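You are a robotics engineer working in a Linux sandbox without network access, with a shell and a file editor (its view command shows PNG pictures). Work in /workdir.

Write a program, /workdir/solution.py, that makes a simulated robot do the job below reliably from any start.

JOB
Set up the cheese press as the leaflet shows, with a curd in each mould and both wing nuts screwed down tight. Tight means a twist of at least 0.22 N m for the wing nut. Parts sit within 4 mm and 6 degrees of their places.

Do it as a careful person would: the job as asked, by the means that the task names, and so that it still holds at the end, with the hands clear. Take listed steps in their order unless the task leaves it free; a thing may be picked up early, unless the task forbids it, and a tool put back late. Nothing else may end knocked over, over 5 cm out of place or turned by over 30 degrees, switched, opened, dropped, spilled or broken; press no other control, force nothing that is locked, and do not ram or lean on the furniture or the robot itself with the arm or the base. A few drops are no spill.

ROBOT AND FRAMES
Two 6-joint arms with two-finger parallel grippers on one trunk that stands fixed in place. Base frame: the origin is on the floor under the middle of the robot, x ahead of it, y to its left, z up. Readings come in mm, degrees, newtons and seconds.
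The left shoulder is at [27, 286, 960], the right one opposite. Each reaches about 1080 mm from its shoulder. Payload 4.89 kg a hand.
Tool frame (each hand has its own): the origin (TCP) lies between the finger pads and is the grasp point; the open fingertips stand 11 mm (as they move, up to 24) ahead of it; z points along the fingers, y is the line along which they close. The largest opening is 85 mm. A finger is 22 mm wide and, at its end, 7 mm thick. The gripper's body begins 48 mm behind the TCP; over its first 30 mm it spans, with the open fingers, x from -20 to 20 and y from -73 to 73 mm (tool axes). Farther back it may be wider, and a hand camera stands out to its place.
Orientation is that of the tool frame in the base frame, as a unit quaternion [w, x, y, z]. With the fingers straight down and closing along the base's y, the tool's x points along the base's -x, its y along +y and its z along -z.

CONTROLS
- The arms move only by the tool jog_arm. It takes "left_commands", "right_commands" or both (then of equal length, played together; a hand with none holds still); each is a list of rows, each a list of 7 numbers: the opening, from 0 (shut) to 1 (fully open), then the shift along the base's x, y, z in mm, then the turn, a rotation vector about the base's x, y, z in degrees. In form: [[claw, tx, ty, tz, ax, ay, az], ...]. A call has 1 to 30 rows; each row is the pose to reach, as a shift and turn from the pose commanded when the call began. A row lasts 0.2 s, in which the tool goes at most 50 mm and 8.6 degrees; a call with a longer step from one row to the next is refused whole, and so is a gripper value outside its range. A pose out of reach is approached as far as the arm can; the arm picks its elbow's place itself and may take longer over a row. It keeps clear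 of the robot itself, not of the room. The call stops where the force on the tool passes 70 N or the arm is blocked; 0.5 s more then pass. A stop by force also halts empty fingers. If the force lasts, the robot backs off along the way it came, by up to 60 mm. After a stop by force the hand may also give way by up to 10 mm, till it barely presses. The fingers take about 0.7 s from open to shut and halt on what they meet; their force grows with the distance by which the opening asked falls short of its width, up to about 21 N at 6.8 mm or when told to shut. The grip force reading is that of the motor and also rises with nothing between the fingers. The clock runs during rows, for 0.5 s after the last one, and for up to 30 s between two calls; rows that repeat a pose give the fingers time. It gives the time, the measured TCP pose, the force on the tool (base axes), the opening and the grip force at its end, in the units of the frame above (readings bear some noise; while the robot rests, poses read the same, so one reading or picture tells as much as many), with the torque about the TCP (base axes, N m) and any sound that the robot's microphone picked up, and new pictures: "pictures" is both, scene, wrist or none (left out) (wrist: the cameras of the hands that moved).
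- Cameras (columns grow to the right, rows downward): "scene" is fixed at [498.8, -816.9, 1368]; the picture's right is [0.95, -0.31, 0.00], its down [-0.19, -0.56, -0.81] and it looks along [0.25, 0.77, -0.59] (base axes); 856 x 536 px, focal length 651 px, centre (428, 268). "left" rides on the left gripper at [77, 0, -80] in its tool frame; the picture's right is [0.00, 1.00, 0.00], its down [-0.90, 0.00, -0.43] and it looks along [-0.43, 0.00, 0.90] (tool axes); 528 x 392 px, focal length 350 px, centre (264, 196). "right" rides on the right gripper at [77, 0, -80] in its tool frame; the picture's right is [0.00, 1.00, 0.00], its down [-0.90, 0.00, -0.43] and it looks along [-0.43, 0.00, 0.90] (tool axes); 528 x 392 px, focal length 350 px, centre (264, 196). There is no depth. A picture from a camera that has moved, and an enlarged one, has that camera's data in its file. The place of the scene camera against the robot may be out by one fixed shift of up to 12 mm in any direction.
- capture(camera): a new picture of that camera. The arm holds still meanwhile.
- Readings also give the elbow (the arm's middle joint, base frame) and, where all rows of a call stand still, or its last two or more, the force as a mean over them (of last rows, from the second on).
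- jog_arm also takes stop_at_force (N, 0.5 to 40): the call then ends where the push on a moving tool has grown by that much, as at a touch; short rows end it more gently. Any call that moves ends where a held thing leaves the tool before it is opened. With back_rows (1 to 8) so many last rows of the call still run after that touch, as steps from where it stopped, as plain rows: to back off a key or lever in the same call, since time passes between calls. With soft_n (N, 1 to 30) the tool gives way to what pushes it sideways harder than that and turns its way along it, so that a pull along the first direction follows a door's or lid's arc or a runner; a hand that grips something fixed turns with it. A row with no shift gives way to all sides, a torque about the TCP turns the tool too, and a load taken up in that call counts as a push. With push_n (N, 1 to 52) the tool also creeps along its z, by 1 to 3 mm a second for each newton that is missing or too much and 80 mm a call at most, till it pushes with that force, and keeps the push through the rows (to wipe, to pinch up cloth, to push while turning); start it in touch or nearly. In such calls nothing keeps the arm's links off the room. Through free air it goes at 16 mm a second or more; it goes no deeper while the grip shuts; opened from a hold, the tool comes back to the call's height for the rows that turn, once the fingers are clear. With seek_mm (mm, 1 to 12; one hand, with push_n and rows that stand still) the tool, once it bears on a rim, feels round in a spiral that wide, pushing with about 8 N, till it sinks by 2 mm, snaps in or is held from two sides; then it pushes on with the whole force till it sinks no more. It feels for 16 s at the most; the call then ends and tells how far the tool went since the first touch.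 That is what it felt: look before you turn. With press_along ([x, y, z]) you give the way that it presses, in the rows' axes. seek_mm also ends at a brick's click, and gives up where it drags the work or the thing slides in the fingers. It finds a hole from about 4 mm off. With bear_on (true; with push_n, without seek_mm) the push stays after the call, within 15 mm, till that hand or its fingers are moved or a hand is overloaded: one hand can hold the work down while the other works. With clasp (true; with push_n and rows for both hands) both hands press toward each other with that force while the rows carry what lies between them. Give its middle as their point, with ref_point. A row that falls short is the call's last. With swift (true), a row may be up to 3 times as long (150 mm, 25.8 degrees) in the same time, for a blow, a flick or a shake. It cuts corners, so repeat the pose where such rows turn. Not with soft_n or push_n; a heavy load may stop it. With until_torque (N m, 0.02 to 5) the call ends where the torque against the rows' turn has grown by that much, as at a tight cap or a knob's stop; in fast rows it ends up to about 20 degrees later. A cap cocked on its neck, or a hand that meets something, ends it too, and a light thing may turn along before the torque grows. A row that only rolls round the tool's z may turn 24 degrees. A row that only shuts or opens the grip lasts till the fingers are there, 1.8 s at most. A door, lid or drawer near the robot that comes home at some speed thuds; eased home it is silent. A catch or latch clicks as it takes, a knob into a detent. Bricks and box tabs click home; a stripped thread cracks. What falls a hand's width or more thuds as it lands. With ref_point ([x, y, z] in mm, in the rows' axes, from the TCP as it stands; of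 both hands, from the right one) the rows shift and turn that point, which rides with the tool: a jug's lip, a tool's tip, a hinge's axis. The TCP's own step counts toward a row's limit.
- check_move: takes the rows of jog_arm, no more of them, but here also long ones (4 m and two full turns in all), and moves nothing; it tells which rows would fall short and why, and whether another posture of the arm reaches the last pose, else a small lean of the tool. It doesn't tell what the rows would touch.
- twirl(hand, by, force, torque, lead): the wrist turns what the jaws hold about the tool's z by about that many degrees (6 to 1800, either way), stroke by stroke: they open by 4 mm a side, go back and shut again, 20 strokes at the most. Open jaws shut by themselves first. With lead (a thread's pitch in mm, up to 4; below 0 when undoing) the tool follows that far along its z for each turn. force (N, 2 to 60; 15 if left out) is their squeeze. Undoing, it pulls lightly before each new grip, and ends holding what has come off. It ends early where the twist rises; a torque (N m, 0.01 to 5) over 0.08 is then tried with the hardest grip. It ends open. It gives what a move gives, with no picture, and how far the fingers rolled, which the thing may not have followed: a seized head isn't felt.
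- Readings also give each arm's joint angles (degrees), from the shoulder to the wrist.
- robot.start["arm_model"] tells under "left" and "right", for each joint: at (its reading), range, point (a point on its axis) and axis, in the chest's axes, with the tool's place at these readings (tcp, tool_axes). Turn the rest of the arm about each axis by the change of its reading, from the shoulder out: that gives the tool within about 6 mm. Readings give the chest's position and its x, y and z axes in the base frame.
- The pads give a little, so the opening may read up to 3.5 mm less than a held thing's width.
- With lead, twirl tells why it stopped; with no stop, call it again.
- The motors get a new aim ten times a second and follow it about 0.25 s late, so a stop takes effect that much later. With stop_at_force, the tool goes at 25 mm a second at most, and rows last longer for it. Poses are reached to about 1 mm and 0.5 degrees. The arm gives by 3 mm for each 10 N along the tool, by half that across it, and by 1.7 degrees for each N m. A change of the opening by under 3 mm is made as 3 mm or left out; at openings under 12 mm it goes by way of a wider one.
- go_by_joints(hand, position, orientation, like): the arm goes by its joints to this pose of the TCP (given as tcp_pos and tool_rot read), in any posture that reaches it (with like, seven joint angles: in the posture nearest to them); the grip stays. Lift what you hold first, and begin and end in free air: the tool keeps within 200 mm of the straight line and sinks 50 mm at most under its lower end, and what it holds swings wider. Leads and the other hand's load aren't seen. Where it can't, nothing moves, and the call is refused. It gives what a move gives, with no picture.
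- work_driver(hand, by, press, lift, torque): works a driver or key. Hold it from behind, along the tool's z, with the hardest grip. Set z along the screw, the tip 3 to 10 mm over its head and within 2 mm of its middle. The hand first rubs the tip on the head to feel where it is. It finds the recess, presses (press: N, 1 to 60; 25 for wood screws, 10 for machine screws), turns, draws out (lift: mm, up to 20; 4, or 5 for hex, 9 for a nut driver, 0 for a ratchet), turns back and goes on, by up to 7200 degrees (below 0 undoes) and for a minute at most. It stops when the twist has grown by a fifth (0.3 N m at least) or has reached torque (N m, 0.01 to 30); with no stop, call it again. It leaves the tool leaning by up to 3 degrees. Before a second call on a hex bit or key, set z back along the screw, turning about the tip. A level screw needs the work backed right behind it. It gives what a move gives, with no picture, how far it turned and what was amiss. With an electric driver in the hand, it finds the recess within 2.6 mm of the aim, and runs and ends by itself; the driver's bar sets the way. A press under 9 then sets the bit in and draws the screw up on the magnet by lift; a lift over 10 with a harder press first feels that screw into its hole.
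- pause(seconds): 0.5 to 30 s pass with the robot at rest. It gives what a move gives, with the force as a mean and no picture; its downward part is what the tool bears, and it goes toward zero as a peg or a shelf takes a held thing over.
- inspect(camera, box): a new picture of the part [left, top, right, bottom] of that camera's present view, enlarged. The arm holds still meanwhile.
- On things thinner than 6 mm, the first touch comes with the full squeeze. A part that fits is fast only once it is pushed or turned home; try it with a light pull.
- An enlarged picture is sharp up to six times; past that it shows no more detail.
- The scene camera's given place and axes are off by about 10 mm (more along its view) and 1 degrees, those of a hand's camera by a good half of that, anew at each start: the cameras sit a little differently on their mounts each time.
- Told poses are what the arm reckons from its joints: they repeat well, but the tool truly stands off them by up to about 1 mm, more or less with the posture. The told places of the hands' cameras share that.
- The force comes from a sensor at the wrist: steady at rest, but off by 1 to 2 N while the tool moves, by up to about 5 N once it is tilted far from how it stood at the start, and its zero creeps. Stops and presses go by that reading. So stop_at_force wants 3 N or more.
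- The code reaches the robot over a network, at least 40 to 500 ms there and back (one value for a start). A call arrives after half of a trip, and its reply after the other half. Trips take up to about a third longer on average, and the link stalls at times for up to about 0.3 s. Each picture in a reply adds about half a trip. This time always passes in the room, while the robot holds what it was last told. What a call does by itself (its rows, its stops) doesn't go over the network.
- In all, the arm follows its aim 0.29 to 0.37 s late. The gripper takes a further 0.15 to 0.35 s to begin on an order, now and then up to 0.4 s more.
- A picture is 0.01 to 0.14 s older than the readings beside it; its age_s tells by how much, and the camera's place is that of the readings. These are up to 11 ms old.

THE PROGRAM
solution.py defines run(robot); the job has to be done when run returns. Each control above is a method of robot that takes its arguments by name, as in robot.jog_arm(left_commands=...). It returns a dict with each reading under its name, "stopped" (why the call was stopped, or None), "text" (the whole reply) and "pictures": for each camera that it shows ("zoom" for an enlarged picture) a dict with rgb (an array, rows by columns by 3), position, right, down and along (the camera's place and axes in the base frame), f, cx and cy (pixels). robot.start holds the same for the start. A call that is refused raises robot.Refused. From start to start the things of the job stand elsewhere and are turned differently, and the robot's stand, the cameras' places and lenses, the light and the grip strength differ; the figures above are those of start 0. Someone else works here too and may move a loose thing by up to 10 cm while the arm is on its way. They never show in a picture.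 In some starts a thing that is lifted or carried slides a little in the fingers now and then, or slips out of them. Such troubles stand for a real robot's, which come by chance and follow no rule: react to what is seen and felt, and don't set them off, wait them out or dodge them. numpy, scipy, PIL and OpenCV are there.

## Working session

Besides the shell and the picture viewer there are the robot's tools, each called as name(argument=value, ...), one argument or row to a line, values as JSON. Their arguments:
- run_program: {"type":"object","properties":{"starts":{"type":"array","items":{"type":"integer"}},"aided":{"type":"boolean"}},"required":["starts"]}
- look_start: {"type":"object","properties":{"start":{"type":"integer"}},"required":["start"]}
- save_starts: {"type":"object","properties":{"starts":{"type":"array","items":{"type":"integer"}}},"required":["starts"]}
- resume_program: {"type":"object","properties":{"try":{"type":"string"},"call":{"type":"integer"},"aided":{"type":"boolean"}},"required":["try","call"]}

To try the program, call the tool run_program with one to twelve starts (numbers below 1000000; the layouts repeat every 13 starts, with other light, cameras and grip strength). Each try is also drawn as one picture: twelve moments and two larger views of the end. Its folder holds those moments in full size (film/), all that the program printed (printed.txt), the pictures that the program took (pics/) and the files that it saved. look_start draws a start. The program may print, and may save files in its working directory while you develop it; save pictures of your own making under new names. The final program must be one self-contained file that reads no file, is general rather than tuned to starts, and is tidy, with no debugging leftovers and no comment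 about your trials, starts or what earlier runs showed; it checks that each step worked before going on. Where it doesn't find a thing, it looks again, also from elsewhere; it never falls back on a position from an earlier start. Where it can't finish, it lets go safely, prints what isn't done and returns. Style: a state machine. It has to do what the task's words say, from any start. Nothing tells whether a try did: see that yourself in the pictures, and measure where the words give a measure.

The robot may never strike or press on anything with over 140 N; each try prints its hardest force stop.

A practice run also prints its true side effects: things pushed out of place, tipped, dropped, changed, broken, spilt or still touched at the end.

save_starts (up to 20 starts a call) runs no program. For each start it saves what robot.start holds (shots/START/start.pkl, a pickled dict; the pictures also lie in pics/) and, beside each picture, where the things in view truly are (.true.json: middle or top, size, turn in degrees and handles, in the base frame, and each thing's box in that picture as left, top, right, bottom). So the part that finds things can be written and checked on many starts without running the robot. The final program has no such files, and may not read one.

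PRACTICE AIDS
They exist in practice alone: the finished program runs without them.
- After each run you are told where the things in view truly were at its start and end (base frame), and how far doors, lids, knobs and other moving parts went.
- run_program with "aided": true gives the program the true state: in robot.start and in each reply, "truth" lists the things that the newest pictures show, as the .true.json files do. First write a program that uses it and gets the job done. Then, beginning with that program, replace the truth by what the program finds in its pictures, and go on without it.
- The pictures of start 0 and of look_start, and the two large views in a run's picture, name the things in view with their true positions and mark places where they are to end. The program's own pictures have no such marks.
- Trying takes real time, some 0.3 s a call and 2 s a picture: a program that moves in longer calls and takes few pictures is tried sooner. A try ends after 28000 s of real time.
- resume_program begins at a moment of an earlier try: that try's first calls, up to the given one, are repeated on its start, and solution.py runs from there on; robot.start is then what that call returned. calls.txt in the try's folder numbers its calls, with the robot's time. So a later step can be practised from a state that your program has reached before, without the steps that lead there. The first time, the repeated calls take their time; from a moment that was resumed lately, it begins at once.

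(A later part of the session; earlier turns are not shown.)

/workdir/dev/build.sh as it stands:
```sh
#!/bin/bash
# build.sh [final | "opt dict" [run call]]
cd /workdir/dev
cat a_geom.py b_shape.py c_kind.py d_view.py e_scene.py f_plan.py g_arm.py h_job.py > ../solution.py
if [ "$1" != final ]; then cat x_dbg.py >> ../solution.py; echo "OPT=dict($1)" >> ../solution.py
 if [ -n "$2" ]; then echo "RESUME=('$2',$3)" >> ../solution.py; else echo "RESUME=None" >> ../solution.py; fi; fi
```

```bash
cd /workdir/dev && wc -l *.py build.sh && cat h_job.py
```

```text
   156 a_geom.py
   335 b_shape.py
    31 base0.py
   110 c_kind.py
   267 d_view.py
     8 dv.py
   223 e_scene.py
   238 f_plan.py
    91 g_arm.py
   549 h_job.py
    13 mont.py
    21 p1.py
    26 t1.py
    52 t2.py
    29 t3.py
    35 t4.py
    22 t5.py
    28 t6.py
    12 t7.py
    35 t8.py
   131 x_dbg.py
    35 x_id.py
   116 x_id_old.py
    46 x_rec.py
     6 build.sh
  2615 total


# ---------------------------------------------------------------- the job

LIKELY_HEIGHT = 742.0
PITCH, SNUG, TIGHT = 1.25, 0.12, 0.32
WING_OPENING = WING_SPAN + 14
# Where a part that sticks on its way in is tried next: along and across the camera's view.
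PECKS = ((0, 0), (1.3, 0), (-1.3, 0), (0, 1.3), (0, -1.3), (2.6, 0), (-2.6, 0))


class Seat:
    """A place in the press: its kind of part, x and height on the base, and how far the part sinks past the rim."""

    def __init__(self, kind, x, z, depth, most_lean):
        self.kind, self.x, self.z, self.depth, self.most_lean = kind, x, z, depth, most_lean
        self.on_post, self.thing, self.tight = z + depth == POST_TOP, None, False


def seats_in_order():
    pockets, posts = (-POCKET_X, POCKET_X), (-POST_X, POST_X)
    return ([Seat(PAN, 0, 28, 5, 42)] + [Seat(MOULD, x, 32, 13, 22) for x in pockets]
            + [Seat(CURD, x, 32, 58, 22) for x in pockets] + [Seat(FOLLOWER, x, 80, 10, 32) for x in pockets]
            + [Seat(WOODEN_BAR, 0, 118, 76, 15)] + [Seat(SPRING, x, 132, 62, 22) for x in posts]
            + [Seat(RED_BAR, 0, 162, 32, 15)] + [Seat(NUT, x, 182, 12, 101) for x in posts])


class Job:
    """The state machine. Each state is a method that returns the next one."""

    def __init__(self, robot):
        self.robot, self.arms = robot, [Arm(robot, "left"), Arm(robot, "right")]
        self.scene, self.seats = None, seats_in_order()
        self.thing = self.seat = self.site = self.grasp = self.last_seen = None
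        self.arm, self.views, self.failed = self.arms[0], [], []
        self.handlings = self.troubles = self.reviews = self.mishaps = 0

    def run(self):
        state = self.survey
        while state:
            try:
                state = state()
            except (Trouble, self.robot.Refused) as trouble:
                print("Trouble:", trouble)
                self.troubles += 1
                state = self.recover if self.troubles < 25 else self.finish if self.troubles < 28 else self.report

    @property
    def base(self):
        return self.scene.all(BASE)[0]

    def placed(self):
        return [seat.thing for seat in self.seats if seat.thing]

    def loose(self, *kinds):
        return [thing for thing in self.scene.things if thing.kind in kinds and thing not in self.placed()]

    def nearest_arm(self, things):
        middle = np.mean([thing.middle for thing in things], axis=0)
        return min(self.arms, key=lambda arm: np.linalg.norm(middle - arm.kinematics.root))

    # -------------------------------------------------------------- moving and looking

    def park(self, arm):
        if not arm.parked:
            arm.follow(route(self.scene, arm, arm.home, swept_hand(arm.width), step=45))

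    def travel(self, arm, goal, opening=FULL_OPENING):
        """Takes a hand to a pose, with what it holds, after the other one has got out of the way."""
        self.park(self.arms[arm is self.arms[0]])
        self.arm = arm
        if self.grasp:
            balls = np.vstack([hand_balls(self.grasp.width), self.thing.kind.balls(self.grasp.held)])
            arm.follow(route(self.scene, arm, goal, balls, [self.thing], 25))
        else:
            arm.asked = opening
            arm.follow(route(self.scene, arm, goal, swept_hand(max(opening, arm.width)), step=45))

    def overview(self, arm, target, yaw, lean=0.0):
        """A picture of the target from high above, the hand leaning outward as far as its reach demands."""
        outward = np.cross(unit((target - arm.kinematics.root) * (1, 1, 0)), Z)
        tools = hand_pose((0, 0, 0), yaw, np.arange(lean, 45, 3)[:, None] * outward)
        cameras = tools @ MOUNT
        tools = shifted(tools, target - cameras[:, :3, 3] - 400 * cameras[:, :3, 2])
        tools[:, 2, 3] = np.maximum(tools[:, 2, 3], target[2] + 270)
        goal = tools[np.argmax(np.minimum(arm.kinematics.spare(tools), 10))]
        if self.scene:
            self.travel(arm, goal)
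        else:
            arm.move(goal, 45)
        return arm.look()

    def sweep(self, turn_by=0.0):
        """Pictures of the whole board and what is round it."""
        views = []
        for arm in sorted(self.arms, key=lambda arm: arm.parked):
            for x, y, yaw, lean in ((270, -40, 0, 0), (290, 60, -80, 10), (40, 90, -85, 15), (20, -30, 0, 0),
                                    (60, 20, 65, 10), (270, 50, 80, 10)):
                target = apply(self.scene.board.place, (-arm.sign * x, y, BOARD_THICKNESS))
                views.append(self.overview(arm, target, arm.sign * yaw + turn_by, lean))
        return views

    def close_look(self, thing, unlike=(), border=20.0):
        """An enlarged picture of a thing by the better placed camera, from another side than the views in unlike."""
        sights = [view.place[:3, 2] for view in unlike]
        options = [(*viewpoint(self.scene, arm, thing.middle, 270, sights), arm) for arm in self.arms]
        near = self.nearest_arm([thing])
        cost, tool, arm = min(options, key=lambda o: o[0] + 2 * (o[2] is not near) + 1.5 * o[2].parked)
        if not np.isfinite(cost):
            raise Trouble(f"no view of the {thing.kind.name}")
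        self.travel(arm, tool)
        return arm.zoom(apply(thing.place, thing.kind.hull), border)

    def move_press(self, place):
        """Notes that the base stands at place, and with it all that is fitted."""
        change = place @ inverse(self.base.place)
        for thing in [self.base] + self.placed():
            thing.place = change @ thing.place

    def find_missing(self, views):
        for kind in PARTS:
            for margin in (0, 130) if kind is WOODEN_BAR else (130,):
                wanted = kind.count - len(self.scene.all(kind))
                for thing in self.scene.search(kind, views, wanted, margin) if wanted else ():
                    self.scene.set_top_outward(thing)

    # -------------------------------------------------------------- states: finding and choosing

    def survey(self):
        """Finds the board and the base, calibrates the hand cameras, and finds the parts."""
        self.scene, views = None, []
        for arm in self.arms:
            target = np.array([790, arm.sign * 260, LIKELY_HEIGHT])
            own = [self.overview(arm, target, arm.sign * yaw + 10 * self.troubles) for yaw in (-30, 30)]
            arm.camera.balance(own)
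            views += own
            if arm is self.arms[0]:
                arm.move(arm.home, 45)
        board = rough_board(views, LIKELY_HEIGHT)
        if board is None:
            raise Trouble("the board is not in sight")
        self.scene = Scene(board)
        views += self.sweep()
        for arm in self.arms:
            own = [view for view in views if view.camera is arm.camera]
            arm.camera.balance(own)
            calibrate_on_fingers(arm.camera, own)
        self.scene.board.place = rough_board(views, LIKELY_HEIGHT)
        if not self.scene.settle(views):
            raise Trouble("the base is not in sight")
        self.find_missing(views)
        return self.choose

    def review(self):
        """Looks everything over again, each time from elsewhere, and with care where a thing was last seen."""
        self.reviews += 1
        views = self.sweep((0, 25, -25)[self.reviews % 3])
        if self.last_seen:
            arm, spot = self.nearest_arm([self.last_seen]), np.r_[self.last_seen.middle[:2], LIKELY_HEIGHT]
            views += [self.overview(arm, spot, heading(spot - arm.kinematics.root) + yaw) for yaw in (-75, 0, 75)]
        places = [self.base.place] + [thing.place for thing in Scene(self.scene.board.place).search(BASE, views, 1, 60)]
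        fits = []
        for place in places:
            self.move_press(max(place @ BASE.spins, key=lambda spun: spun[:3, 0] @ places[0][:3, 0]))
            fits.append(self.scene.refit(self.base, views, (6, 6, 0.3, 0.02, 0.02, 4)))
        self.move_press(max(fits, key=lambda base: base.support).place)
        self.scene.things = [thing for thing in self.scene.things if thing not in self.loose(*PARTS)]
        self.find_missing(views)
        return self.choose

    def choose(self):
        """Picks the next thing to move: the base and what is in its way, then the parts in the leaflet's order."""
        self.thing = self.seat = self.site = None
        self.mishaps = 0
        empty = [seat for seat in self.seats if not seat.thing]
        if not empty:
            return self.run_down
        if any(len(self.scene.all(kind)) < kind.count for kind in PARTS) and self.reviews < 2:
            return self.review
        if self.handlings > 45 or not self.loose(empty[0].kind):
            return self.review if self.reviews < 10 and self.handlings <= 45 else self.finish
        if len(empty) == len(self.seats):
            self.thing = self.plan_site()
        if not self.thing:
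            candidates = self.loose(empty[0].kind)
            self.thing = min(candidates, key=lambda t: tilt(t.place) + np.linalg.norm(t.middle - self.base.middle) / 10)
            root = self.nearest_arm(candidates).kinematics.root
            self.seat = max((seat for seat in empty if seat.kind is empty[0].kind),
                            key=lambda seat: np.linalg.norm(apply(self.base.place, (seat.x, 0, 0)) - root))
        return self.locate

    def plan_site(self):
        """Chooses where the base is to stand. Returns what has to be moved for that, or None."""
        loose = self.loose(*PARTS)
        post_arm, pocket_arm = (self.nearest_arm(self.scene.all(kind) or loose) for kind in (NUT, MOULD))
        places, costs = base_sites(self.scene, post_arm, pocket_arm)
        if np.isfinite(costs[0]):
            return None
        places, costs = places[np.isfinite(costs)], costs[np.isfinite(costs)]
        gaps = np.array([gaps_to_base(places, thing.kind.balls(thing.place)[:, :3]) for thing in loose])
        costs += np.sum(np.maximum(45 - gaps, 0) / 15 + 20 * (gaps < 10), axis=0)
        costs += 100 * (gaps_to_base(places, apply(self.scene.board.place, BOARD.surface)) < 10)
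        best = np.argmin(costs)
        self.site = places[best]
        return loose[np.argmin(gaps[:, best])] if gaps[:, best].min() < 10 else self.base

    def locate(self):
        """Takes a close look at the thing, and a second one if it doesn't stand level."""
        self.views = [self.close_look(self.thing)]
        if tilt(self.thing.place) > 1:
            self.views.append(self.close_look(self.thing, self.views))
        if not self.scene.measure(self.thing, self.views):
            return self.lose_track
        self.scene.level(self.thing)
        return self.take

    def lose_track(self):
        print(f"The {self.thing.kind.name} is not where it was.")
        self.last_seen = self.thing
        return self.review if self.reviews < 12 else self.finish

    # -------------------------------------------------------------- states: taking and setting down

    def goal(self, seat):
        """Where a part belongs, and the part that it sits in, if any, each as last seen."""
        host = {MOULD: PAN, CURD: MOULD, FOLLOWER: MOULD}.get(seat.kind)
        goal = self.base.place @ pose(position=(seat.x, 0, seat.z))
        for other in self.seats:
            if other.kind is host and other.x in (0, seat.x):
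                offset = other.thing.place[:3, 3] - apply(self.base.place, (other.x, 0, 0))
                return shifted(goal, offset * (1, 1, 0)), other.thing
        return goal, None

    def rim(self, seat):
        return self.base.place[2, 3] + seat.z + seat.depth

    def final_placing(self, grasp):
        """Cost and tool pose for putting the thing straight where it belongs."""
        kind, seat = self.thing.kind, self.seat
        if kind is BASE:
            return best_placing(self.scene, grasp, self.thing, self.site @ kind.spins, most_lean=20)
        if not seat:
            return np.inf, None
        spins = MOULD.spins if kind is NUT else kind.spins
        floor = self.rim(seat) + 2.5 if kind is CURD else -np.inf
        return best_placing(self.scene, grasp, self.thing, self.goal(seat)[0] @ spins, 0.0, seat.depth + 15, floor,
                            seat.most_lean)

    def spots(self, arms):
        reserved = [] if self.site is None else Thing(BASE, self.site).solids()
        return free_spots(self.scene, arms, self.thing, reserved)

    def plan_grasp(self):
        """The best grasp that takes the thing to its place or, failing that, to a better one on the board."""
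        options = [grasp for arm in self.arms for grasp in grasps(self.scene, arm, self.thing)]
        for grasp in options:
            grasp.cost += 1.5 * grasp.arm.parked + 1.5 * self.failed.count((self.thing.kind, grasp.family))
        options.sort(key=lambda grasp: grasp.cost)
        spots = {arm: self.spots([arm]) for arm in self.arms}
        for placing in (self.final_placing, lambda g: best_setting_down(self.scene, g, self.thing, spots[g.arm])):
            best, least = None, np.inf
            for grasp in options:
                cost = grasp.cost + placing(grasp)[0] if grasp.cost < least else np.inf
                if cost < least:
                    best, least = grasp, cost
            if best:
                return best
        raise Trouble(f"no way to take the {self.thing.kind.name}")

    def take(self):
        """Grips the thing, after a last look at it, and lifts it."""
        self.handlings += 1
        thing, grasp = self.thing, self.plan_grasp()
        arm, before = grasp.arm, Thing(thing.kind, thing.place)
        self.travel(arm, backed(grasp.tool, BACK_OFF), grasp.opening)
        view = arm.zoom(apply(thing.place, thing.kind.hull))
        now = self.scene.refit(thing, [view])
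        if now.score < 0.35:
            return self.lose_track
        if np.linalg.norm(now.middle - before.middle) > 4:
            thing.place = now.place
            return self.locate
        self.views = [old for old in self.views if old.camera is arm.camera] + [view]
        self.scene.measure(thing, self.views)
        if thing.kind.turned(before.place, thing.place) > 4:
            return self.take
        tool = shifted(grasp.tool, (thing.middle - before.middle) * (1, 1, not grasp.at_ground))
        if not self.grip(grasp, tool):
            print(f"The fingers did not get the {thing.kind.name}.")
            self.failed.append((thing.kind, grasp.family))
            arm.set_fingers(grasp.opening)
            arm.move(backed(arm.tool, BACK_OFF))
            self.mishaps += 1
            return self.locate if self.mishaps < 2 else self.lose_track
        self.grasp = grasp
        arm.move(shifted(arm.tool, (15 if thing.kind is BASE else 25) * Z), 6)
        return self.carry

    def grip(self, grasp, tool):
        """Brings the fingers round the thing, feeling for the ground if need be, and shuts them. Returns success."""
        arm = grasp.arm
        if (arm.feel(tool, 5) or 0) > 2.5:
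            return False
        if grasp.at_ground:
            advance = (pad_tip(grasp.width) - pad_tip(arm.width)) * -tool[2, 2]
            arm.feel(shifted(tool, -(advance + 4) * Z), 3, 12)
            tool = shifted(tool, np.clip(arm.tool[2, 3] + advance + 0.9 - tool[2, 3], -1.5, 1.5) * Z)
            arm.move(shifted(tool, -0.4 * Z), 2)
        arm.set_fingers(grasp.width - 2.5 if self.thing.kind is CURD else 0)
        grasp.held = grasp.as_taken = shifted(grasp.held, (inverse(arm.tool) @ tool)[:3, 3] * (1, 0, 1))
        return -4.5 < arm.width - grasp.width < 3

    def look_at_held(self, also=np.zeros((0, 3))):
        """Finds how the thing sits in the fingers; it may have slid or turned. Returns the picture."""
        grasp, kind = self.grasp, self.thing.kind
        if not grasp.holds:
            raise Trouble(f"the {kind.name} has left the fingers")
        view = self.arm.zoom(np.vstack([apply(self.arm.tool @ grasp.held, kind.hull), also]), 15)
        still, slid = fits_in_hand(kind, view, grasp.as_taken, grasp.width)
        best = slid if slid.support > still.support + 0.12 else still
        if best.support < 0.35:
            raise Trouble(f"the {kind.name} doesn't show in the fingers")
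        grasp.held, self.thing.place = inverse(view.tool) @ best.place, best.place
        if best is slid:
            grasp.as_taken = grasp.held
        return view

    def carry(self):
        """Sees how the thing is held, and takes it to its place if it can go there."""
        self.look_at_held()
        cost, tool = self.final_placing(self.grasp)
        if not np.isfinite(cost):
            return self.set_aside
        if self.thing.kind is BASE:
            return self.set_down(tool)
        self.travel(self.arm, shifted(tool, (self.look_height() - (tool @ self.grasp.held)[2, 3]) * Z))
        return self.fit_in

    def set_aside(self):
        """Puts the thing on a free spot of the board, from where it can be taken in a better way."""
        user = self.nearest_arm([self.base] + self.loose(self.thing.kind))
        spots = self.spots([self.arm, user]) or self.spots([self.arm])
        cost, tool = best_setting_down(self.scene, self.grasp, self.thing, spots)
        if not np.isfinite(cost):
            raise Trouble(f"no place to put the {self.thing.kind.name}")
        return self.set_down(tool)

    def set_down(self, tool):
        self.travel(self.arm, shifted(tool, 20 * Z))
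        self.look_at_held()
        self.lower_and_let_go()
        self.scene.level(self.thing, 40)
        return self.check_set_down

    def lower_and_let_go(self):
        thing, arm = self.thing, self.arm
        gap = self.scene.gap(thing.kind, arm.tool @ self.grasp.held, leave_out=thing)[0]
        arm.feel(shifted(arm.tool, -(gap + 8) * Z), 6 if thing.kind is BASE else 3, 12)
        self.let_go()

    def let_go(self):
        self.thing.place = self.arm.tool @ self.grasp.held
        self.arm.set_fingers(self.grasp.opening)
        self.grasp = None
        self.arm.move(backed(self.arm.tool, BACK_OFF))

    def check_set_down(self):
        """Sees where the thing has come to stand."""
        thing = self.thing
        views = [self.close_look(thing)]
        if thing.kind is BASE:
            views.append(self.close_look(thing, views))
        if not self.scene.measure(thing, views):
            return self.lose_track
        return self.review if self.mishaps else self.choose

    # -------------------------------------------------------------- states: fitting a part

    def look_height(self):
        """The height of the held part's foot from which the camera sees past it to its seat."""
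        return self.rim(self.seat) + (26 if self.seat.on_post and not self.seat.kind.bar else 8)

    def aim(self):
        """Measures the press, the held part and its seat. Returns the pose that the part is to get."""
        seat, arm, thing = self.seat, self.arm, self.thing
        thing.place = arm.tool @ self.grasp.held
        base = self.scene.refit(self.base, [arm.look()], (4, 4, 0.05, 0.02, 0.02, 2))
        if base.support > 0.5:
            self.move_press(base.place)
        goal, host = self.goal(seat)
        if seat.on_post:
            posts = [self.base.place @ pose(position=(x, 0, 0)) for x in ((seat.x,) if seat.x else (-POST_X, POST_X))]
            post = Thing(POST, min(posts, key=lambda place: apart(place, arm.tool @ MOUNT)))
            view = self.look_at_held(apply(post.place, POST.hull))
            found = fit(POST.shape, post.place, [view], (1, 1, 0.4, 0.02, 0.02, 0.02), CLOSE_REACHES, self.scene.solids([self.base]))
            seen = found.support > 0.5 and found.count > 15
            goal = shifted(goal, (found.place[:3, 3] - post.place[:3, 3]) * (seen, seen, 0))
        else:
            view = self.look_at_held(apply(goal, MOULD.hull))
            seen = host and self.scene.measure(host, [view], (1.5, 1.5, 0.05, 0.02, 0.02, 1), 3)
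            goal = self.goal(seat)[0]
        if not seen and base.support <= 0.5:
            raise Trouble("the press is not where it was")
        upright = turn(shortest_turn(thing.place[:3, 2], Z)) @ thing.place[:3, :3]
        if seat.kind.round or seat.kind is NUT:
            return pose(upright, goal[:3, 3])
        return max(goal @ seat.kind.spins, key=lambda place: place[:3, 0] @ upright[:, 0])

    def line_up(self):
        """Brings the part upright over its seat. Returns the tool pose that seats it."""
        seat, grasp, arm = self.seat, self.grasp, self.arm
        for _ in range(3):
            tool = self.aim() @ inverse(grasp.held)
            over = shifted(tool, (self.look_height() - self.rim(seat) + seat.depth) * Z)
            if arm.miss(over) < 7:
                break
            others = self.scene.obstacles([self.thing] + self.placed())
            if not np.isfinite(rate(arm, tool[None], [over[None]], grasp.balls - (0, 0, 0, 3), others)[0]):
                raise Trouble(f"the {seat.kind.name} can't go in as it is held")
            arm.move(over, 5)
        return tool

    def fit_in(self):
        """Lowers the part until it rests in its seat, and lets go. A curd is let down the last stretch."""
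        seat, grasp, arm = self.seat, self.grasp, self.arm
        for along, across in PECKS:
            start = arm.tool
            tool = shifted(self.line_up(), along * unit(np.cross(arm.tool[:3, 1], Z)))
            if seat.kind.bar:
                tool = turned_about(tool, np.degrees(across / (2 * POST_X)) * Z, apply(tool, MOUNT[:3, 3]))
            else:
                tool = shifted(tool, across * tool[:3, 1])
            arm.move(shifted(tool, (seat.depth + 5) * Z), 6)
            if seat.kind is CURD:
                short = self.rim(seat) + 2.5 - apply(tool, grasp.balls[:, :3])[:, 2].min()
                left, enough = arm.feel(shifted(tool, max(short, 0) * Z), 5), 15
            else:
                left, enough = arm.feel(shifted(tool, -3 * Z), 5, 6), 3 + min(0.45 * seat.depth, 4)
            if not grasp.holds or (left or 0) < enough:
                place = tool @ grasp.held
                self.let_go()
                self.thing.place = place
                return self.check_fitted
            print(f"The {seat.kind.name} stuck {left - 3:.1f} mm over its seat.")
            arm.move(shifted(arm.tool, (start[2, 3] - arm.tool[2, 3]) * Z), 6)
        raise Trouble(f"the {seat.kind.name} does not go in")

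    def check_fitted(self):
        """Looks whether the part sits where it belongs; if that is in doubt, also from two other sides."""
        thing, seat = self.thing, self.seat
        goal = self.goal(seat)[0]
        views = [self.arm.zoom(apply(thing.place, thing.kind.hull))]
        seen = self.scene.refit(thing, views, (2, 2, 0.7, 0.7, 0.7, 3), 3)
        if seen.support < 0.6 or np.linalg.norm(seen.place[:3, 3] - goal[:3, 3]) > 3.5 or tilt(seen.place) > 3:
            views = [self.close_look(thing)]
            views.append(self.close_look(thing, views))
            seen = self.scene.refit(thing, views, (6, 6, 6, 8, 8, 8))
            if seen.score < LEAST_SCORE:
                return self.lose_track
            thing.place = seen.place
            if apart(seen.place, goal) > 4 or abs(seen.place[2, 3] - goal[2, 3]) > 3.5 or tilt(seen.place) > 6:
                print(f"The {thing.kind.name} does not sit right.")
                return self.choose
        upright = turn(shortest_turn(seen.place[:3, 2], Z)) @ seen.place[:3, :3]
        thing.place = pose(upright, np.r_[seen.place[:2, 3], goal[2, 3]])
        seat.thing, self.last_seen = thing, None
        return self.choose

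    # -------------------------------------------------------------- states: the wing nuts

    def wing_grip(self, arm, nut):
        """The upright tool pose that takes a nut by its wing tips with the wrist wound back, and the turn left to it."""
        tools = hand_pose(apply(nut.place, (0, 0, 13 + pad_tip(WING_SPAN))), heading(nut.place[:3, 0]) + np.array([90, -90]))
        rolls = arm.kinematics.solve(tools)[1]
        best = np.argmin(np.where(rolls > -160, rolls, np.inf))
        return tools[best], min(180.0, 160 - rolls[best])

    def screw(self, nut, limit):
        arm = self.arm
        tool, angle = self.wing_grip(arm, nut)
        self.travel(arm, shifted(tool, 35 * Z), WING_OPENING)
        self.scene.measure(nut, [arm.zoom(apply(nut.place, NUT.hull))], (1, 1, 3, 0.3, 0.3, 10), 2)
        arm.feel(self.wing_grip(arm, nut)[0], 5)
        for stroke in range(30):
            self.scene.measure(nut, [arm.zoom(apply(nut.place, NUT.hull))], (0.3, 0.3, 2, 0.3, 0.3, 10), 1)
            tool, angle = self.wing_grip(arm, nut)
            if arm.miss(tool) > 1.2:
                arm.move(tool)
            arm.set_fingers(0)
            held = inverse(arm.tool) @ nut.place
            stopped = arm.roll(angle, 15, PITCH * angle / 360 + 0.3, until_torque=limit)
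            nut.place = flat_pose(*nut.place[:3, 3], heading((arm.tool @ held)[:3, 0]))
            if stopped and OPT.get('probe'):
                for k in range(OPT['probe']):
                    arm.roll(6, 2)
                    if abs(arm.torque[2]) > 0.5: break
            arm.set_fingers(WING_OPENING)
            if stopped:
                break
            tool = self.wing_grip(arm, nut)[0]
            arm.roll(arm.kinematics.solve(tool)[1] - arm.kinematics.solve(arm.tool)[1], 23)
        arm.move(shifted(arm.tool, 40 * Z))

    def run_down(self):
        for seat in self.seats[-2:]:
            self.screw(seat.thing, 0.15)
        return self.finish

    # -------------------------------------------------------------- states: mishaps and the end

    def recover(self):
        """Gets the hand free, puts down what it still holds, and has everything looked over."""
        arm = self.arm
        self.mishaps += 1
        if not self.scene or not self.scene.all(BASE):
            for arm in self.arms:
                arm.move(arm.home, 45)
            return self.survey
        if self.grasp and self.grasp.holds:
            if self.mishaps < 3:
                arm.move(shifted(arm.tool, 10 * Z), 5)
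                return self.set_aside
            self.lower_and_let_go()
        elif self.grasp:
            self.let_go()
            if self.seat and apart(self.thing.place, self.goal(self.seat)[0]) < 25:
                self.thing.place = shifted(self.thing.place, self.goal(self.seat)[0][:3, 3] - self.thing.place[:3, 3])
                return self.check_fitted
        elif arm.tool[2, 3] < self.scene.table + 260:
            arm.move(backed(arm.tool, BACK_OFF))
        self.last_seen = self.thing
        return self.review

    def finish(self):
        """Leaves the hands empty and clear."""
        if self.grasp:
            self.lower_and_let_go()
        for arm in self.arms if self.scene else ():
            self.park(arm)
        return self.report

    def report(self):
        undone = [f"a {seat.kind.name} is not fitted" for seat in self.seats if not seat.thing]
        undone += ["a wing nut is not tight" for seat in self.seats if seat.kind is NUT and not seat.tight]
        print("Not done: " + "; ".join(undone) + "." if undone else "The press is set up and both wing nuts are tight.")


def run(robot):
    Job(robot).run()
```

resume_program(
  try="012_start0",
  call=244,
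  aided=true,
)

```text
start 0: the program ran to its end; ended at 915 s after 182 calls; force stops 0; side effects: none; picture: runs/013_start0/film.png
truly, at the start (base frame, mm): cheese press base middle [823.0, -83.0, 839.0], turned -164.0 degrees; whey pan middle [896.0, 125.0, 750.0], turned -88.0 degrees; cheese mould middle [696.0, 168.0, 771.0], turned 144.0 degrees; fresh curd middle [703.0, 61.0, 766.0], turned 173.0 degrees; press follower middle [780.0, 248.0, 761.0], turned 16.0 degrees; press spring middle [702.0, -288.0, 757.0], turned 72.0 degrees; cheese mould middle [806.0, 131.0, 771.0], turned 131.0 degrees; fresh curd middle [710.0, 252.0, 766.0], turned 100.0 degrees; press follower middle [906.0, 273.0, 761.0], turned 161.0 degrees; press spring middle [950.0, -280.0, 757.0], turned 129.0 degrees; wooden press bar middle [826.0, -352.0, 758.0], turned -88.0 degrees; red top bar middle [906.0, -349.0, 757.0], turned -88.0 degrees; wing nut middle [690.0, -407.0, 751.0], turned 97.0 degrees; wing nut middle [753.0, -380.0, 751.0], turned -142.0 degrees; blue work board middle [798.0, -98.0, 740.0], turned -88.0 degrees
truly, at the end (base frame, mm): cheese press base middle [755.0, -106.0, 839.0], turned 60.0 degrees; whey pan middle [755.0, -107.0, 778.0], turned -121.0 degrees; cheese mould middle [771.0, -79.0, 803.0], turned 68.0 degrees; press follower middle [738.0, -134.0, 841.0], turned 60.0 degrees; press spring middle [801.0, -30.0, 889.0], turned -90.0 degrees; cheese mould middle [739.0, -135.0, 803.0], turned 101.0 degrees; press follower middle [771.0, -80.0, 841.0], turned 56.0 degrees; press spring middle [711.0, -183.0, 889.0], turned 69.0 degrees; wooden press bar middle [756.0, -106.0, 867.0], turned -121.0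 degrees; red top bar middle [756.0, -106.0, 910.0], turned 60.0 degrees; wing nut middle [826.0, -43.0, 778.0], turned -163.0 degrees; wing nut middle [801.0, -29.0, 935.0], turned 155.0 degrees
placed 11 tight 0 troubles 2 reviews 4 handlings 15 real 384
```

```bash
cd /workdir/runs/013_start0 && cat printed.txt | head -40; ls; grep -n -E '\*\*|stop:|roll' log.txt | cut -c1-200 | head -120
```

```text
placed 11 tight 0 troubles 2 reviews 4 handlings 15 real 384
calls.txt
film
film.png
log.txt
ov
pics
printed.txt
solution.py
st
16:[263 558s]    stop: stopped in row 9 (right hand): the held thing left the tool; the commanded pose is now the [-2.9, -1.0, -0.8] 
22:[270 572s] ** The wing nut is not where it was.
44:[348 745s]    stop: stopped in row 5 (right hand): the held thing left the tool; the commanded pose is now the [-3.5, -2.0, -1.0] ['heard: thud']
45:[348 745s] ** Trouble: the right hand did not arrive (stopped in row 5 (right hand): the held thing left the tool; the commanded pose is now the measured one)
51:[355 758s] ** The wing nut is not where it was.
60:[392 839s] ** Trouble: no way to take the wing nut
69:[426 915s] ** Not done: a wing nut is not fitted; a wing nut is not fitted; a wing nut is not tight; a wing nut is not tight.
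```

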